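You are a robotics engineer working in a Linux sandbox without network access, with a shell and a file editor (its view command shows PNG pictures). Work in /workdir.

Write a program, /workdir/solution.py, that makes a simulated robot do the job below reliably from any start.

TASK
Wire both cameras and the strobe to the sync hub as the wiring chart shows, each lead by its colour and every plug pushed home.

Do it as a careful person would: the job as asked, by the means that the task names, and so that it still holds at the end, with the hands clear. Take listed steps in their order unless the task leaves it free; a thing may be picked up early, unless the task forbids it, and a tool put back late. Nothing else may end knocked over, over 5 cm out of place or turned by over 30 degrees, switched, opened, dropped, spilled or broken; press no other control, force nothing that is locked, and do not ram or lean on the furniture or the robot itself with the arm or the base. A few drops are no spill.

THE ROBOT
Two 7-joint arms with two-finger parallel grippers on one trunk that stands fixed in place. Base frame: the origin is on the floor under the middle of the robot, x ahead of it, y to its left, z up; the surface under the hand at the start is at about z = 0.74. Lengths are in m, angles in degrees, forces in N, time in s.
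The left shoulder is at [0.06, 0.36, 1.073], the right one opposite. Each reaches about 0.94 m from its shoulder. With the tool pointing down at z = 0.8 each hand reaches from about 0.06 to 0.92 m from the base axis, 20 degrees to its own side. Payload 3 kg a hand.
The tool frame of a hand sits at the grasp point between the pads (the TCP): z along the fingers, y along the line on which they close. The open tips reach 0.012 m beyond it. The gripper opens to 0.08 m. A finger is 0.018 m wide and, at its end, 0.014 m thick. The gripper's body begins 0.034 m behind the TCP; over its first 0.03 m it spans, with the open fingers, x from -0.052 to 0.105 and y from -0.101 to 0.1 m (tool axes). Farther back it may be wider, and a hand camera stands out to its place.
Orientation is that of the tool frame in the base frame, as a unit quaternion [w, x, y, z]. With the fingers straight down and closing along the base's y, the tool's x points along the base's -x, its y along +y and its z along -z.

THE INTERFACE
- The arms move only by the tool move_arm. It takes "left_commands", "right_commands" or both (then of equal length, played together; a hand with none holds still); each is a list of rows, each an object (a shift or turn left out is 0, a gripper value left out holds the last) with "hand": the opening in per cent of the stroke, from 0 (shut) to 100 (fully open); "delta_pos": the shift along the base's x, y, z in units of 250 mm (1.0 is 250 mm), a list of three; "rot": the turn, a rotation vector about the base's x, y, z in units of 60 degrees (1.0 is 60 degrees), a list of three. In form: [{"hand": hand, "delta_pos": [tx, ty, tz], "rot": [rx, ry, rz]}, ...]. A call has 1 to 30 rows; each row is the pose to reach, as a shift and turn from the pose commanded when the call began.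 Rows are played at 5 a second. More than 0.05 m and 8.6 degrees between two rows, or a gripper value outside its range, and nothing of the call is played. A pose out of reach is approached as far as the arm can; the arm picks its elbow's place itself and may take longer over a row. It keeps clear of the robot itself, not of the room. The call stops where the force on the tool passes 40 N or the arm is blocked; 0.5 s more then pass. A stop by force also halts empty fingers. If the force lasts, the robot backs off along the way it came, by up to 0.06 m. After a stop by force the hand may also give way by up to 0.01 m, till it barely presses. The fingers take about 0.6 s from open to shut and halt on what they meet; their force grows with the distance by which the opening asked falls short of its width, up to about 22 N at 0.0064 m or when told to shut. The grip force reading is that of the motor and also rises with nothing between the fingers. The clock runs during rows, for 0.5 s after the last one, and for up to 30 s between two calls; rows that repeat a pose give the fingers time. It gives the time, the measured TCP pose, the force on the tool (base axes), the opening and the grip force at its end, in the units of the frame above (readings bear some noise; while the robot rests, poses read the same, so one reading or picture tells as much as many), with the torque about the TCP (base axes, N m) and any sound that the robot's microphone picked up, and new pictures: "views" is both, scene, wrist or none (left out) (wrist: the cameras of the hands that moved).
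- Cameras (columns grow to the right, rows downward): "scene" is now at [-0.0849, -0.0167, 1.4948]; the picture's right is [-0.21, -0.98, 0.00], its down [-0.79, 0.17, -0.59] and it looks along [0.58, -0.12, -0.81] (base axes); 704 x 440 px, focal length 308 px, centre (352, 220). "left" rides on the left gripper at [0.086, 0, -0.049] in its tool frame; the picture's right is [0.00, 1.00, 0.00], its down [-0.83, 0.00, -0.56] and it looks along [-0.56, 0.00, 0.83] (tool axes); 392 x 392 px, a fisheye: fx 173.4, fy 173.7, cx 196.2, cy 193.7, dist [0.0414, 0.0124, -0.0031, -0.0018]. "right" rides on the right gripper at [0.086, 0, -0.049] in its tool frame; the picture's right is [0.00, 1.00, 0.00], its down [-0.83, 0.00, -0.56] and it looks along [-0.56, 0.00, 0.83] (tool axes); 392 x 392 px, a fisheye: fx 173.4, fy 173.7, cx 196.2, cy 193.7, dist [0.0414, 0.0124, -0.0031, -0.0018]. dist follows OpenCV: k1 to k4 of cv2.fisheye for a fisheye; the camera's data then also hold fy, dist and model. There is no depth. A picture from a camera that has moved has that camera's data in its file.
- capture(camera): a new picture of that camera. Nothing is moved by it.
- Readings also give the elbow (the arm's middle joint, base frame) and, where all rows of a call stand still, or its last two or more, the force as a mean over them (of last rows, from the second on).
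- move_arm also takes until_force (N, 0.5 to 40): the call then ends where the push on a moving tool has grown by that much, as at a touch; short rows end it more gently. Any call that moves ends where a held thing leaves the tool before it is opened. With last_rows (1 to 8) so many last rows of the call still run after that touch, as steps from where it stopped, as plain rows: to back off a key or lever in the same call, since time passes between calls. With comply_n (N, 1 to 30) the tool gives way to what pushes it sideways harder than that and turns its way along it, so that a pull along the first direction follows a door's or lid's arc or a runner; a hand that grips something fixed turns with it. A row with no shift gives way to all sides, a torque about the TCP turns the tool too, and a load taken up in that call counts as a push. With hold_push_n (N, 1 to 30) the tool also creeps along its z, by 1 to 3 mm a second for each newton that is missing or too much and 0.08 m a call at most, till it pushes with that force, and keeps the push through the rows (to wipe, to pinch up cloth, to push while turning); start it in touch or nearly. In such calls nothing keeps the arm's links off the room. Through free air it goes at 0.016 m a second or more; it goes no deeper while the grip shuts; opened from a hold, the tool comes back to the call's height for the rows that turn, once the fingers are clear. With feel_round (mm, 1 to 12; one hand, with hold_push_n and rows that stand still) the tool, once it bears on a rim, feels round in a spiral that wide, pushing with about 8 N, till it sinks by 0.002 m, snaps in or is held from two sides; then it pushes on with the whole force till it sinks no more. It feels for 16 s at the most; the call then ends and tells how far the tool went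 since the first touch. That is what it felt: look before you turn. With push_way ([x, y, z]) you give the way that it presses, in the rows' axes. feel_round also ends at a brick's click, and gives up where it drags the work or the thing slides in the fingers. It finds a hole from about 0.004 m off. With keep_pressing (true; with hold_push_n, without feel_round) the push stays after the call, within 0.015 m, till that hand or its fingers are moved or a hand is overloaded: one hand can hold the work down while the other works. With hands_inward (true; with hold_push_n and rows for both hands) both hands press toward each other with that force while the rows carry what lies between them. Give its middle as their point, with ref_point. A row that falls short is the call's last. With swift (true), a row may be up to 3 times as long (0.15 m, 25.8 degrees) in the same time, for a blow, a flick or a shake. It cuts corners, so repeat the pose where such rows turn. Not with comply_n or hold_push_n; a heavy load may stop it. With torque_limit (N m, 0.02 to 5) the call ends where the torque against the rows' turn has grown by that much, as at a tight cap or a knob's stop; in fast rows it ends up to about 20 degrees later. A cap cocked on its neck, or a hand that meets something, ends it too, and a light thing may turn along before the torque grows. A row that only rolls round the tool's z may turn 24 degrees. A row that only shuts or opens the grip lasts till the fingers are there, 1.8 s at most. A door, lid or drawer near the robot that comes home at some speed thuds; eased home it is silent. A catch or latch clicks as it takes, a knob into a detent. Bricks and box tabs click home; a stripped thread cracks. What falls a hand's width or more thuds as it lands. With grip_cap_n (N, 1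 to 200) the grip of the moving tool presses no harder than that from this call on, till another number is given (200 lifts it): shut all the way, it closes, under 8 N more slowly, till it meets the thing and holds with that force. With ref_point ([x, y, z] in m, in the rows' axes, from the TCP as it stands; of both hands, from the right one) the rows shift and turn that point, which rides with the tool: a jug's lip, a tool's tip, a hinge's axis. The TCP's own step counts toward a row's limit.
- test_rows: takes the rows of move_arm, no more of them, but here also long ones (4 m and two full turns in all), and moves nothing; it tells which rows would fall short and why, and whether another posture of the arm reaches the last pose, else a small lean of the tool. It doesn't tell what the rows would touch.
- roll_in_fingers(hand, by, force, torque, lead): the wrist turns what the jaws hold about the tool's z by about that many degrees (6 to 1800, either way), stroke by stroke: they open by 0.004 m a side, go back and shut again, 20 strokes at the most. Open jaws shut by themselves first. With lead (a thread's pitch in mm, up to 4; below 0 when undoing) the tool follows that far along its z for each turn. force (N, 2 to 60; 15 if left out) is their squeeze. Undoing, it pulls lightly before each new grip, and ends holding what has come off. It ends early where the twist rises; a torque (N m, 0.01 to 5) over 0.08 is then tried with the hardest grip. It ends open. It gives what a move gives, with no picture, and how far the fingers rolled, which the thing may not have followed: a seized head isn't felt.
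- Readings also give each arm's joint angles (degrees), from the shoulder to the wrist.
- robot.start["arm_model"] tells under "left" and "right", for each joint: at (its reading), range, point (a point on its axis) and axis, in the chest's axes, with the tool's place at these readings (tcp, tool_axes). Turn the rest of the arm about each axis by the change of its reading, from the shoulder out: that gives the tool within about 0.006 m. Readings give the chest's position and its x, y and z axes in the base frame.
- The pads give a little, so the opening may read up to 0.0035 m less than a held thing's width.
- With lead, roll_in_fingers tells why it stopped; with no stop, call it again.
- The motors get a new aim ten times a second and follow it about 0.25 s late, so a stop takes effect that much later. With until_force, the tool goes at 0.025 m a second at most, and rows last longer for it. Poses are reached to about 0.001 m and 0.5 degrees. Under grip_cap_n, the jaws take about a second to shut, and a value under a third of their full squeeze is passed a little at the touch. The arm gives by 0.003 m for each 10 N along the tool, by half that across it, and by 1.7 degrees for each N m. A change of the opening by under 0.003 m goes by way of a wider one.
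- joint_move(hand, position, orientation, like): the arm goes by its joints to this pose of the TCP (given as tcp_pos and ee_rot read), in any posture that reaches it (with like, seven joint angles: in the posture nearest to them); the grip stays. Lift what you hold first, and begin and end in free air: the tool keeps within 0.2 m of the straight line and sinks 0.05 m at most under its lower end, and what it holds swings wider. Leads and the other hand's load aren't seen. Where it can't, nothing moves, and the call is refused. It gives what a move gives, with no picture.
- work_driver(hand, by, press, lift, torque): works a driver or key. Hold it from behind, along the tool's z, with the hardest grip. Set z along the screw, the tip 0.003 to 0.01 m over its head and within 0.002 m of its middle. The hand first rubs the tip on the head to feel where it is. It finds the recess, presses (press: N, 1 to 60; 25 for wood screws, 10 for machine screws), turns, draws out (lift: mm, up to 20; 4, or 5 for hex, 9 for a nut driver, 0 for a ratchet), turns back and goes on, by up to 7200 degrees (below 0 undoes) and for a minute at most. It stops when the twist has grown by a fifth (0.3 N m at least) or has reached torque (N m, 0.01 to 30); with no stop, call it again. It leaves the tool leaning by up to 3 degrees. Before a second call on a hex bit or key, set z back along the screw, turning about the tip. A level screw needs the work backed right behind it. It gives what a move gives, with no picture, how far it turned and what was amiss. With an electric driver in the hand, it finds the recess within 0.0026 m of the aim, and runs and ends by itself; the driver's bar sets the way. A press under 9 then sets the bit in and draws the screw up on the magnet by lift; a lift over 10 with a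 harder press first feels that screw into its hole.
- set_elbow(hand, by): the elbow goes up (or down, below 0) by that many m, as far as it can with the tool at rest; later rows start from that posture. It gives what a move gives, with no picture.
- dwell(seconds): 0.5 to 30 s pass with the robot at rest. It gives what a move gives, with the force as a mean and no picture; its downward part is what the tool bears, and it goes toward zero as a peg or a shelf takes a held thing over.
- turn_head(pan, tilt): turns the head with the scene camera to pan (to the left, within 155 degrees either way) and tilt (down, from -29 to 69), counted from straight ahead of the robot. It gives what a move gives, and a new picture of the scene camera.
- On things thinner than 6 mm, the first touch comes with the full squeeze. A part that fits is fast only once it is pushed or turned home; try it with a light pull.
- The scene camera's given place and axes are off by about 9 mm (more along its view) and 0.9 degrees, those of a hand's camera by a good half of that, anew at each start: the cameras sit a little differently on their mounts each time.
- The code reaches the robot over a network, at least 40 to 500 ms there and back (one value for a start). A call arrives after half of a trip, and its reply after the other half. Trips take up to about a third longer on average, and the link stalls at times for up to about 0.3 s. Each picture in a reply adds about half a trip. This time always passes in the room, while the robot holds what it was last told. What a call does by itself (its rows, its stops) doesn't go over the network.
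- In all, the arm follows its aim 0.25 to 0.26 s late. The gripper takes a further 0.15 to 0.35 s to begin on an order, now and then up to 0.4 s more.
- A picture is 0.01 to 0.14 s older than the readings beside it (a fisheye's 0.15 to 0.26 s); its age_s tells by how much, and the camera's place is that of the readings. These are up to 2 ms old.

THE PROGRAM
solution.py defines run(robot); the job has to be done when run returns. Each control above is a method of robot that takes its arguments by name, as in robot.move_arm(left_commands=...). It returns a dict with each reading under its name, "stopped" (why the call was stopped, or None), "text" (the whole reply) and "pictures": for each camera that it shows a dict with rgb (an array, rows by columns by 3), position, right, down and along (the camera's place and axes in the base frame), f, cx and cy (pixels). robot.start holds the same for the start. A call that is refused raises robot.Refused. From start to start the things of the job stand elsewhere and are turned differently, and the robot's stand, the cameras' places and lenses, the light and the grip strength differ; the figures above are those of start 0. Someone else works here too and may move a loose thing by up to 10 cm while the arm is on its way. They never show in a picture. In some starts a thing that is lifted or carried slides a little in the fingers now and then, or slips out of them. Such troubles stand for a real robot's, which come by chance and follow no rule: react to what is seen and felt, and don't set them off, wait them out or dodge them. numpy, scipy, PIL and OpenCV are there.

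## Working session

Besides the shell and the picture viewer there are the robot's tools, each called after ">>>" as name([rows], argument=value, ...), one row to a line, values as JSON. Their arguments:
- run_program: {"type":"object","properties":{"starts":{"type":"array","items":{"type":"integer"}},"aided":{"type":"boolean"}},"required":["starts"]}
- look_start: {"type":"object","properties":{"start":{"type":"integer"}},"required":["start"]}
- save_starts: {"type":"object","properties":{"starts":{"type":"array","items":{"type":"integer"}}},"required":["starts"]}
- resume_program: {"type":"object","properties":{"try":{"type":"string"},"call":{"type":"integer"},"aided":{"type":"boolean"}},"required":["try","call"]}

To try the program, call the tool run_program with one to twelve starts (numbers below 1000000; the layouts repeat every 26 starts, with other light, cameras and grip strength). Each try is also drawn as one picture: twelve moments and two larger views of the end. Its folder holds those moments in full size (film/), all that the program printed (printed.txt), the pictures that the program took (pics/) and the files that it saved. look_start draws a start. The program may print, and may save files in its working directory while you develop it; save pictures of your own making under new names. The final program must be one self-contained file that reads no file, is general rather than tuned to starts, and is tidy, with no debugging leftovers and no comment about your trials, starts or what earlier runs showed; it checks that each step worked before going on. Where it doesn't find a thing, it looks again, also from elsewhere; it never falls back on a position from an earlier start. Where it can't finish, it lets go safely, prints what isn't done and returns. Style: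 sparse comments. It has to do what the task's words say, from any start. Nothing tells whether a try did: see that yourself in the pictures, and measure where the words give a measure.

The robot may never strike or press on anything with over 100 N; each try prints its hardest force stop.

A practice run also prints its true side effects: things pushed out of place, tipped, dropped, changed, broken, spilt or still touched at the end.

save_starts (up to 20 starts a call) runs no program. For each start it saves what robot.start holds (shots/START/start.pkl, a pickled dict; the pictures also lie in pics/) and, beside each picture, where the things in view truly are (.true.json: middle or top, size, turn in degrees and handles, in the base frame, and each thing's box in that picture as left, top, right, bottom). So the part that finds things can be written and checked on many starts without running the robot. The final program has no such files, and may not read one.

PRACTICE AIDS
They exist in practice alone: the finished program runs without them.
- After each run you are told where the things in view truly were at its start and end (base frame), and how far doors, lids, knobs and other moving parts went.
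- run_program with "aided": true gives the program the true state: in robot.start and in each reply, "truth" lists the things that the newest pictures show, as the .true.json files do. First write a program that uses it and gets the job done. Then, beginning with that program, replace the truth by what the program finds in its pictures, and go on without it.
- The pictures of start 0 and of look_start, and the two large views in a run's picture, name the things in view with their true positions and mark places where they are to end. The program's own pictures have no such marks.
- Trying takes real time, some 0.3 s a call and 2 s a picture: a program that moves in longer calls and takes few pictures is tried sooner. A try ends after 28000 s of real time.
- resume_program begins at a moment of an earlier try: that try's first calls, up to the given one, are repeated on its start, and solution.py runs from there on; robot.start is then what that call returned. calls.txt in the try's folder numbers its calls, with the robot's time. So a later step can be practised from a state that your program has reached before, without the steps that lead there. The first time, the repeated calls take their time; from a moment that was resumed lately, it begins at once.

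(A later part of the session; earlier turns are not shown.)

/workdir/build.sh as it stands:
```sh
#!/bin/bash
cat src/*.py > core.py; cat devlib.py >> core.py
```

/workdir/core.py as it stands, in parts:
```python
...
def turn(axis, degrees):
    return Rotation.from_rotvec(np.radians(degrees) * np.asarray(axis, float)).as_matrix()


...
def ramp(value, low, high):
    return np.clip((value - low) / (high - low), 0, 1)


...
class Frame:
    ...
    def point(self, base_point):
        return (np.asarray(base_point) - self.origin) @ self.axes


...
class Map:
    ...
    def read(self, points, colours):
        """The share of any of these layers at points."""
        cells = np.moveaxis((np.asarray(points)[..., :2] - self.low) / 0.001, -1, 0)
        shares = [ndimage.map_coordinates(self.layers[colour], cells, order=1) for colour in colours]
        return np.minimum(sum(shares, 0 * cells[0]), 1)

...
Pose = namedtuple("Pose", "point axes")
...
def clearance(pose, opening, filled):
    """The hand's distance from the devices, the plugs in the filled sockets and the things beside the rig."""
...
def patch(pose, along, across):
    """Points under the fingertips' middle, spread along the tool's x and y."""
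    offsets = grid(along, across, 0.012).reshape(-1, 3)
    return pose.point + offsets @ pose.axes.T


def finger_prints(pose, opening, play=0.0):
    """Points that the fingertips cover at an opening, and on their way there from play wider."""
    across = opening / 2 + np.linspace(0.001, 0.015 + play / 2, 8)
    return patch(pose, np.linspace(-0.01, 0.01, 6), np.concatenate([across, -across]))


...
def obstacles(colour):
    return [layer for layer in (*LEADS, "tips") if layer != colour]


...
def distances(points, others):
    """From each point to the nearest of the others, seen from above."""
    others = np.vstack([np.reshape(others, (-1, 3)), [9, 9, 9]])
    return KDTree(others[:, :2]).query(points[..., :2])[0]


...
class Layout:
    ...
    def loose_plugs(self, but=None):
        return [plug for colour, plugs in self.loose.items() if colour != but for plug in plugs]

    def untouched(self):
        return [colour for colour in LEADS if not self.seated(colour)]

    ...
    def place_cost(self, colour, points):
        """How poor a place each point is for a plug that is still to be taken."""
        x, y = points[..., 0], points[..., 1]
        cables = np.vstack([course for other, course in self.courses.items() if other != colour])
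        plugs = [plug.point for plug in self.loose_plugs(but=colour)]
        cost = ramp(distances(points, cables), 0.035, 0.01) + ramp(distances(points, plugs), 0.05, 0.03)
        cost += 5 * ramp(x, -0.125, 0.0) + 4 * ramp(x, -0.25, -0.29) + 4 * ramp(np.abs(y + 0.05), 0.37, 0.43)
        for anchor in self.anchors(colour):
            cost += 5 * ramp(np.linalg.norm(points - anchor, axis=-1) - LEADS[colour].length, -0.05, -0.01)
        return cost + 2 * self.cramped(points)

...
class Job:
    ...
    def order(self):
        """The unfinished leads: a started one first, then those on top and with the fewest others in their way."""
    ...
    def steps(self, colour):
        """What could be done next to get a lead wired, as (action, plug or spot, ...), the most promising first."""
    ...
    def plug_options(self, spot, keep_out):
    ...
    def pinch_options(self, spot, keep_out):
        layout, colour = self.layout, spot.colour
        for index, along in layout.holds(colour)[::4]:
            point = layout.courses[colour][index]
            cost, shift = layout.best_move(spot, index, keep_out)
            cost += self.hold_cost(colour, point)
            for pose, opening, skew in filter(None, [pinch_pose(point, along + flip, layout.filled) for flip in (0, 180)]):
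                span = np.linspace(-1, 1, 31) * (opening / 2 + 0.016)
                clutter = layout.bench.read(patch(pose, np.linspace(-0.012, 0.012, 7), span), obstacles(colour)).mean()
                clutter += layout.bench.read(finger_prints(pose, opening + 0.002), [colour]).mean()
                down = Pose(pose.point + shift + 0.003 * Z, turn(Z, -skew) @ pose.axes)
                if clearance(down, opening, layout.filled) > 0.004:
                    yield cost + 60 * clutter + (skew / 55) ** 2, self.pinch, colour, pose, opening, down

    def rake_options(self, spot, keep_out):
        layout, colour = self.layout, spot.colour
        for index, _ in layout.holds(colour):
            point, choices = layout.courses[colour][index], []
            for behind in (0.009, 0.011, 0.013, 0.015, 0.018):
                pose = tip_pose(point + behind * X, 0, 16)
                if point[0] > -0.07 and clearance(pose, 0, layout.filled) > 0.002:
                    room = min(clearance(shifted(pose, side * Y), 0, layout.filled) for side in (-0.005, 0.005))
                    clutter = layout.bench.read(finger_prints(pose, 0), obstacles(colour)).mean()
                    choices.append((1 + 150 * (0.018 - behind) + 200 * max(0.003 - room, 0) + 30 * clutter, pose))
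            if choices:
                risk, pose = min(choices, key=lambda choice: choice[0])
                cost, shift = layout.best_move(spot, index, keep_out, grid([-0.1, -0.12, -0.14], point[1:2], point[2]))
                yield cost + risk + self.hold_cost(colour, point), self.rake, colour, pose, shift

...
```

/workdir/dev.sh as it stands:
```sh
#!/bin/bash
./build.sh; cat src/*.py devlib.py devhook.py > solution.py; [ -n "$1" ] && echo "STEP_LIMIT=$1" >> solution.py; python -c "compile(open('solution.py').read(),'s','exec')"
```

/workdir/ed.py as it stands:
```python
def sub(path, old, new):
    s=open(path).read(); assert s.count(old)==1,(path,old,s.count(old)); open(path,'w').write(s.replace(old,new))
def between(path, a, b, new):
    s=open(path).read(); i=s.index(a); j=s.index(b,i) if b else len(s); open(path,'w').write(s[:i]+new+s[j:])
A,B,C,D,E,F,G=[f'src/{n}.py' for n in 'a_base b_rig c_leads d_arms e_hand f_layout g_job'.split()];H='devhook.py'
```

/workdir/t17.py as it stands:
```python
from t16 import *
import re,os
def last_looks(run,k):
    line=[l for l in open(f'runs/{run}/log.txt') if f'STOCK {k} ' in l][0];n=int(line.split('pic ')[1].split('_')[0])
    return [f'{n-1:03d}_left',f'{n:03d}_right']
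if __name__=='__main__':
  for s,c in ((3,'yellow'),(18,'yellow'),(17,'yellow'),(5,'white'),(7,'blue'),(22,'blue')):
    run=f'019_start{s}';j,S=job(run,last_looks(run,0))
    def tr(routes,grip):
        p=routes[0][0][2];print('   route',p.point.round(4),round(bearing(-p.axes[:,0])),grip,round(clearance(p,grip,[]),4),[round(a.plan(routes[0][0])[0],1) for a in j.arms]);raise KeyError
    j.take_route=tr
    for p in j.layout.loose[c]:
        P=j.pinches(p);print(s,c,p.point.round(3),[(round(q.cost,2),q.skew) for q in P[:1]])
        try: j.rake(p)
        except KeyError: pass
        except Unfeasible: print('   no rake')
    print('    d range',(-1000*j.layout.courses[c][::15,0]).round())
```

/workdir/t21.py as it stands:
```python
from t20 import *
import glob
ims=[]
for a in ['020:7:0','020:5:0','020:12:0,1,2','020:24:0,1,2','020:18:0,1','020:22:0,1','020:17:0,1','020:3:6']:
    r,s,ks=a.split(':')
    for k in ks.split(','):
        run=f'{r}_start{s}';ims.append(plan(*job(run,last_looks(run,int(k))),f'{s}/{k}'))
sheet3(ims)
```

View /workdir/v/a.png

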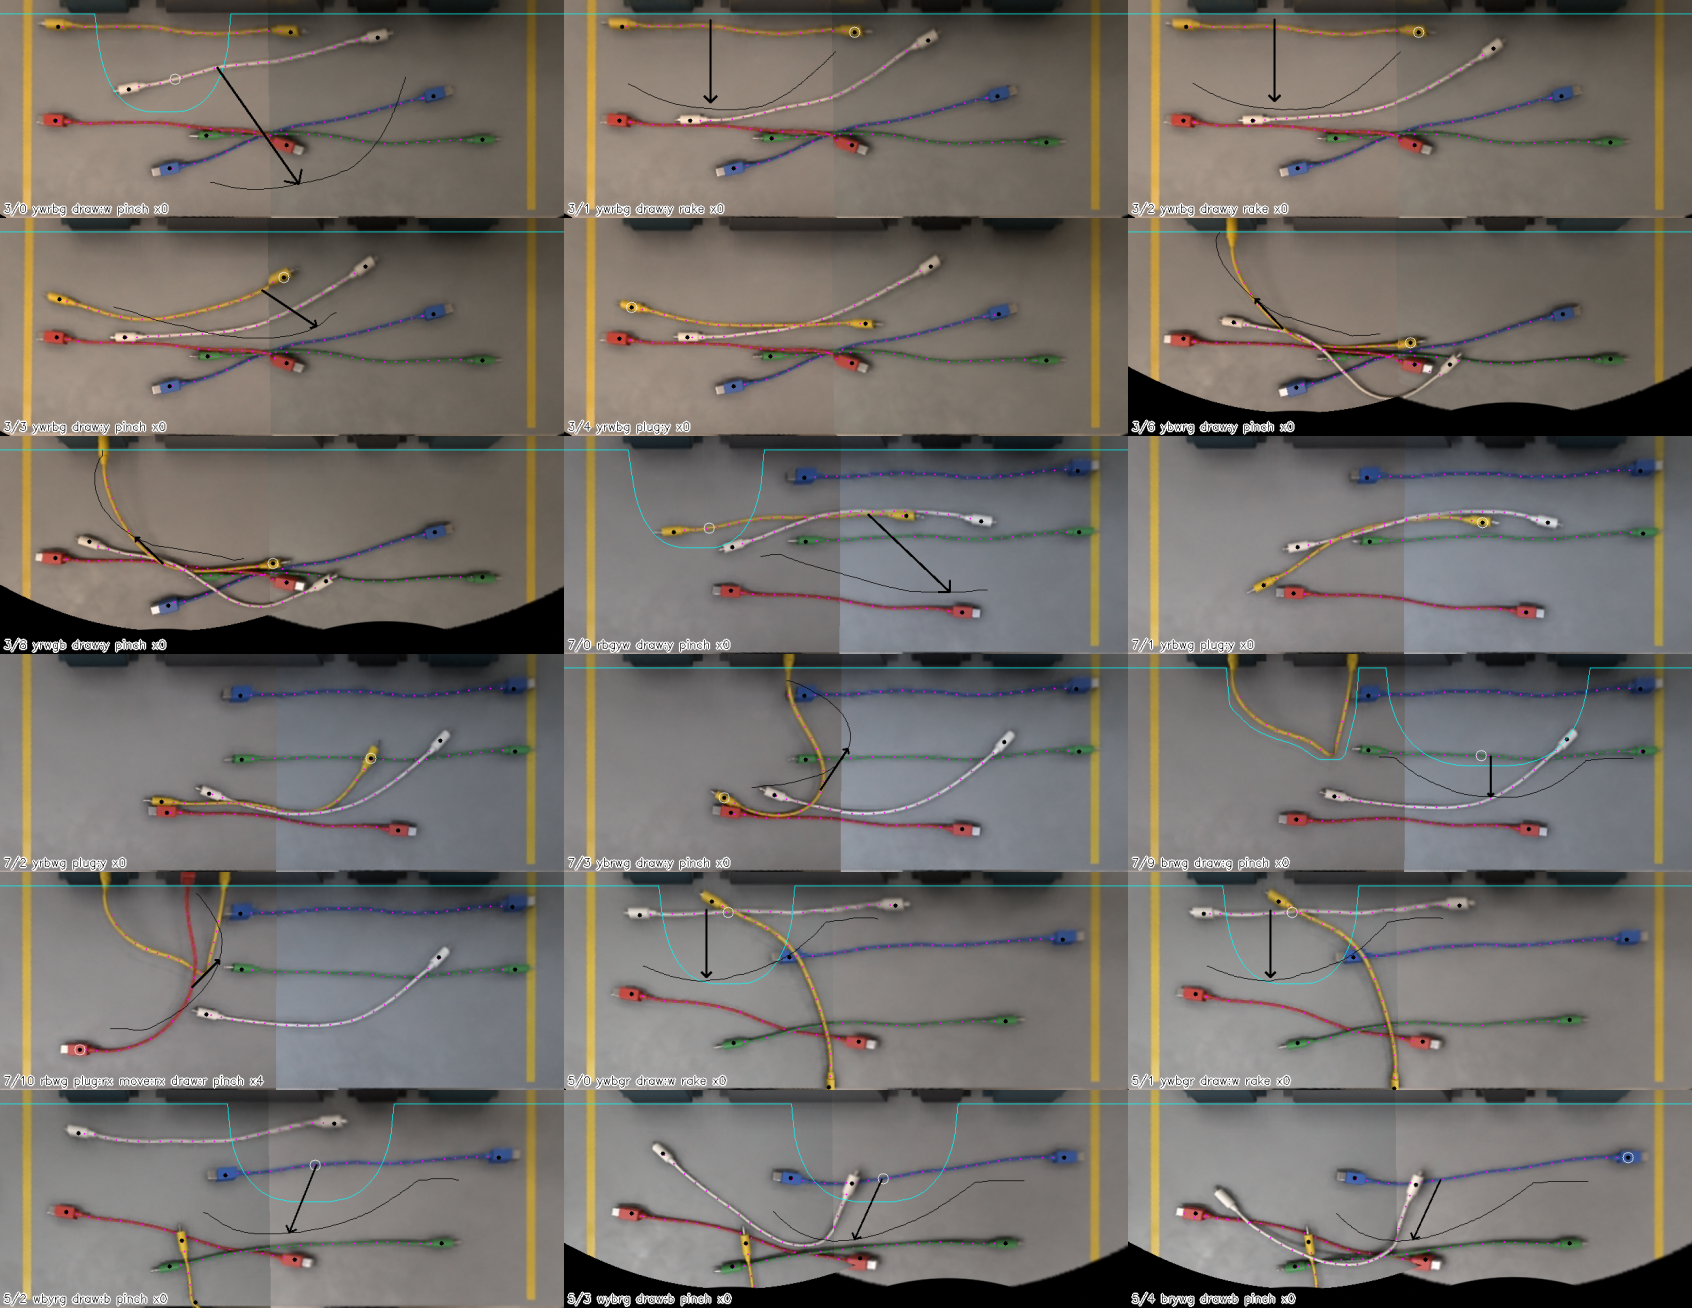

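```bash
cd /workdir && ls runs/020_start17/pics | grep png | sed -n 14,26p | tr '\n' ' '; python - <<'EOF'
from ed import *
sub('t17.py',"    return [f'{n-1:03d}_left',f'{n:03d}_right']","""    P=sorted((int(f.split('_')[0]),f[:-4]) for f in os.listdir(f'runs/{run}/pics') if f.endswith('png') and int(f.split('_')[0])<=n)
    if len(P)>=4 and P[-4][0]>=n-6 and 'left' in P[-4][1] and 'right' in P[-3][1] and P[-3][0]==P[-4][0]+1: P=P[:-2]
    return [P[-2][1],P[-1][1]]""")
sub('t21.py',",'020:17:0,1'",",'020:17:0'")
EOF
python t21.py | tail -2
```

```text
032_right.png 039_left.png 040_right.png 058_left.png 060_right.png 074_left.png 075_right.png 089_left.png 090_right.png 107_left.png 108_right.png 125_left.png 126_right.png 17/0 ybrwg draw:b pinch x0 3.0
3/6 ywrbg draw:y pinch x0 1.0
```

View /workdir/v/a.png

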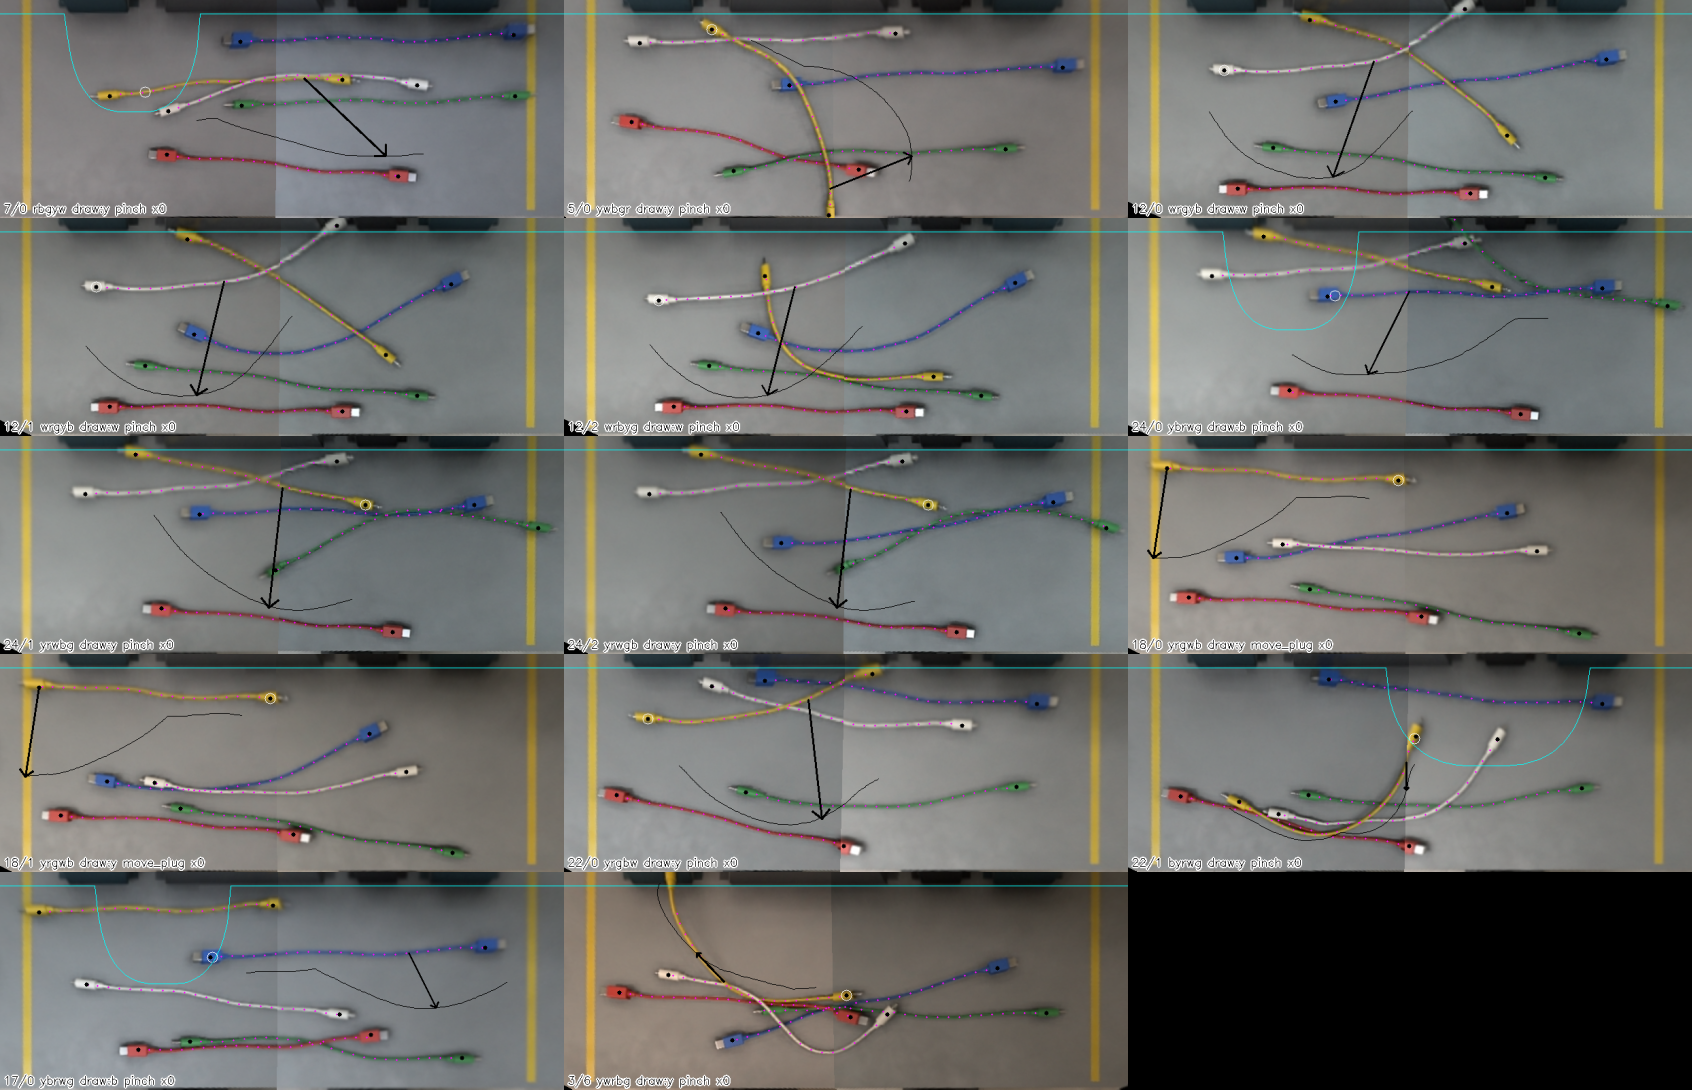

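```bash
cd /workdir && cat > t22.py <<'EOF'
from t20 import *
run='020_start7';j,S=job(run,last_looks(run,0));L=j.layout
s=j.steps(j.order()[0])[0]
for o in list(j.pinch_options(s[1],s[2]))[::4]:
    pose,opening=o[3],o[4];span=np.linspace(-1,1,31)*(opening/2+.016)
    print(round(o[0],2),pose.point.round(3),(o[5].point-pose.point).round(2),round(60*L.bench.read(patch(pose,np.linspace(-.012,.012,7),span),obstacles('yellow')).mean(),2))
for o in j.plug_options(s[1],s[2]): print(o[0],o[2].point,o[3].point)
EOF
python t22.py
```

```text
5.37 [-0.118  0.162  0.012] [-0.07  0.    0.  ] 0.0
4.86 [-0.116  0.146  0.012] [-0.06  0.    0.  ] 0.0
4.63 [-0.113  0.13   0.012] [-0.07  0.    0.  ] 0.0
4.28 [-0.11   0.114  0.012] [-0.06  0.    0.  ] 0.0
3.91 [-0.106  0.098  0.012] [-0.07  0.    0.  ] 0.0
4.46 [-0.104  0.082  0.012] [-0.08  0.    0.  ] 0.95
7.07 [-0.102  0.066  0.012] [-0.16 -0.02  0.  ] 3.66
6.42 [-0.1    0.05   0.012] [-0.16 -0.12  0.  ] 3.8
6.47 [-0.1    0.034  0.012] [-0.16 -0.12  0.  ] 4.08
8.04 [-0.1    0.018  0.012] [-0.15  0.02  0.  ] 5.41
8.52 [-0.1    0.002  0.012] [-0.11 -0.12  0.  ] 6.48
4.51 [-0.1   -0.032  0.012] [-0.12 -0.12  0.  ] 3.48
4.31 [-0.098 -0.048  0.012] [-0.12 -0.12  0.  ] 3.03
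5.04 [-0.096 -0.064  0.012] [-0.11 -0.12  0.  ] 3.37
3.63 [-0.096 -0.08   0.012] [-0.11 -0.12  0.  ] 1.75
3.02 [-0.096 -0.096  0.012] [-0.11 -0.12  0.  ] 0.85
6.732276933031341 [-0.122  0.198  0.006] [-0.14080153  0.258       0.006     ]
```

```bash
cd /workdir && python - <<'EOF'
from ed import *
sub(F,'''    def untouched(self):''','''    def other_cables(self, colour):
        return np.vstack([course for other, course in self.courses.items() if other != colour])

    def untouched(self):''')
sub(F,'''        cables = np.vstack([course for other, course in self.courses.items() if other != colour])
        plugs = [plug.point for plug in self.loose_plugs(but=colour)]
        cost = ramp(distances(points, cables), 0.035, 0.01) + ramp(distances(points, plugs), 0.05, 0.03)
''','''        cost = ramp(distances(points, self.other_cables(colour)), 0.035, 0.01)
        cost += ramp(distances(points, [plug.point for plug in self.loose_plugs(but=colour)]), 0.05, 0.03)
''')
sub(F,'''        cables = np.vstack([course for other, course in self.courses.items() if other != colour])
        cost += 2 * ramp(distances(courses, cables), 0.015, 0.005).mean(axis=1)
''','''        cost += 2 * ramp(distances(courses, self.other_cables(colour)), 0.015, 0.005).mean(axis=1)
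''')
between(G,'''                span = np.linspace(-1, 1, 31)''','''    def rake_options''','''                swept = patch(pose, np.linspace(-0.012, 0.012, 7), np.linspace(-1, 1, 31) * (opening / 2 + 0.016))
                risk = 30 * layout.bench.read(swept, obstacles(colour)).mean() + (skew / 55) ** 2
                risk += 3 * ramp(distances(swept, layout.other_cables(colour)).min(), 0.005, 0.001)
                risk += 30 * layout.bench.read(finger_prints(pose, opening + 0.002), [colour]).mean()
                down = Pose(pose.point + shift + 0.003 * Z, turn(Z, -skew) @ pose.axes)
                if clearance(down, opening, layout.filled) > 0.004:
                    yield cost + risk, self.pinch, colour, pose, opening, down

''')
EOF
./build.sh; python t21.py | head -3; ./dev.sh 45
```

```text
7/0 rbgyw draw:y pinch x0 1.8
5/0 ywbgr draw:y pinch x0 2.4
12/0 wrgyb draw:w pinch x0 3.5
```

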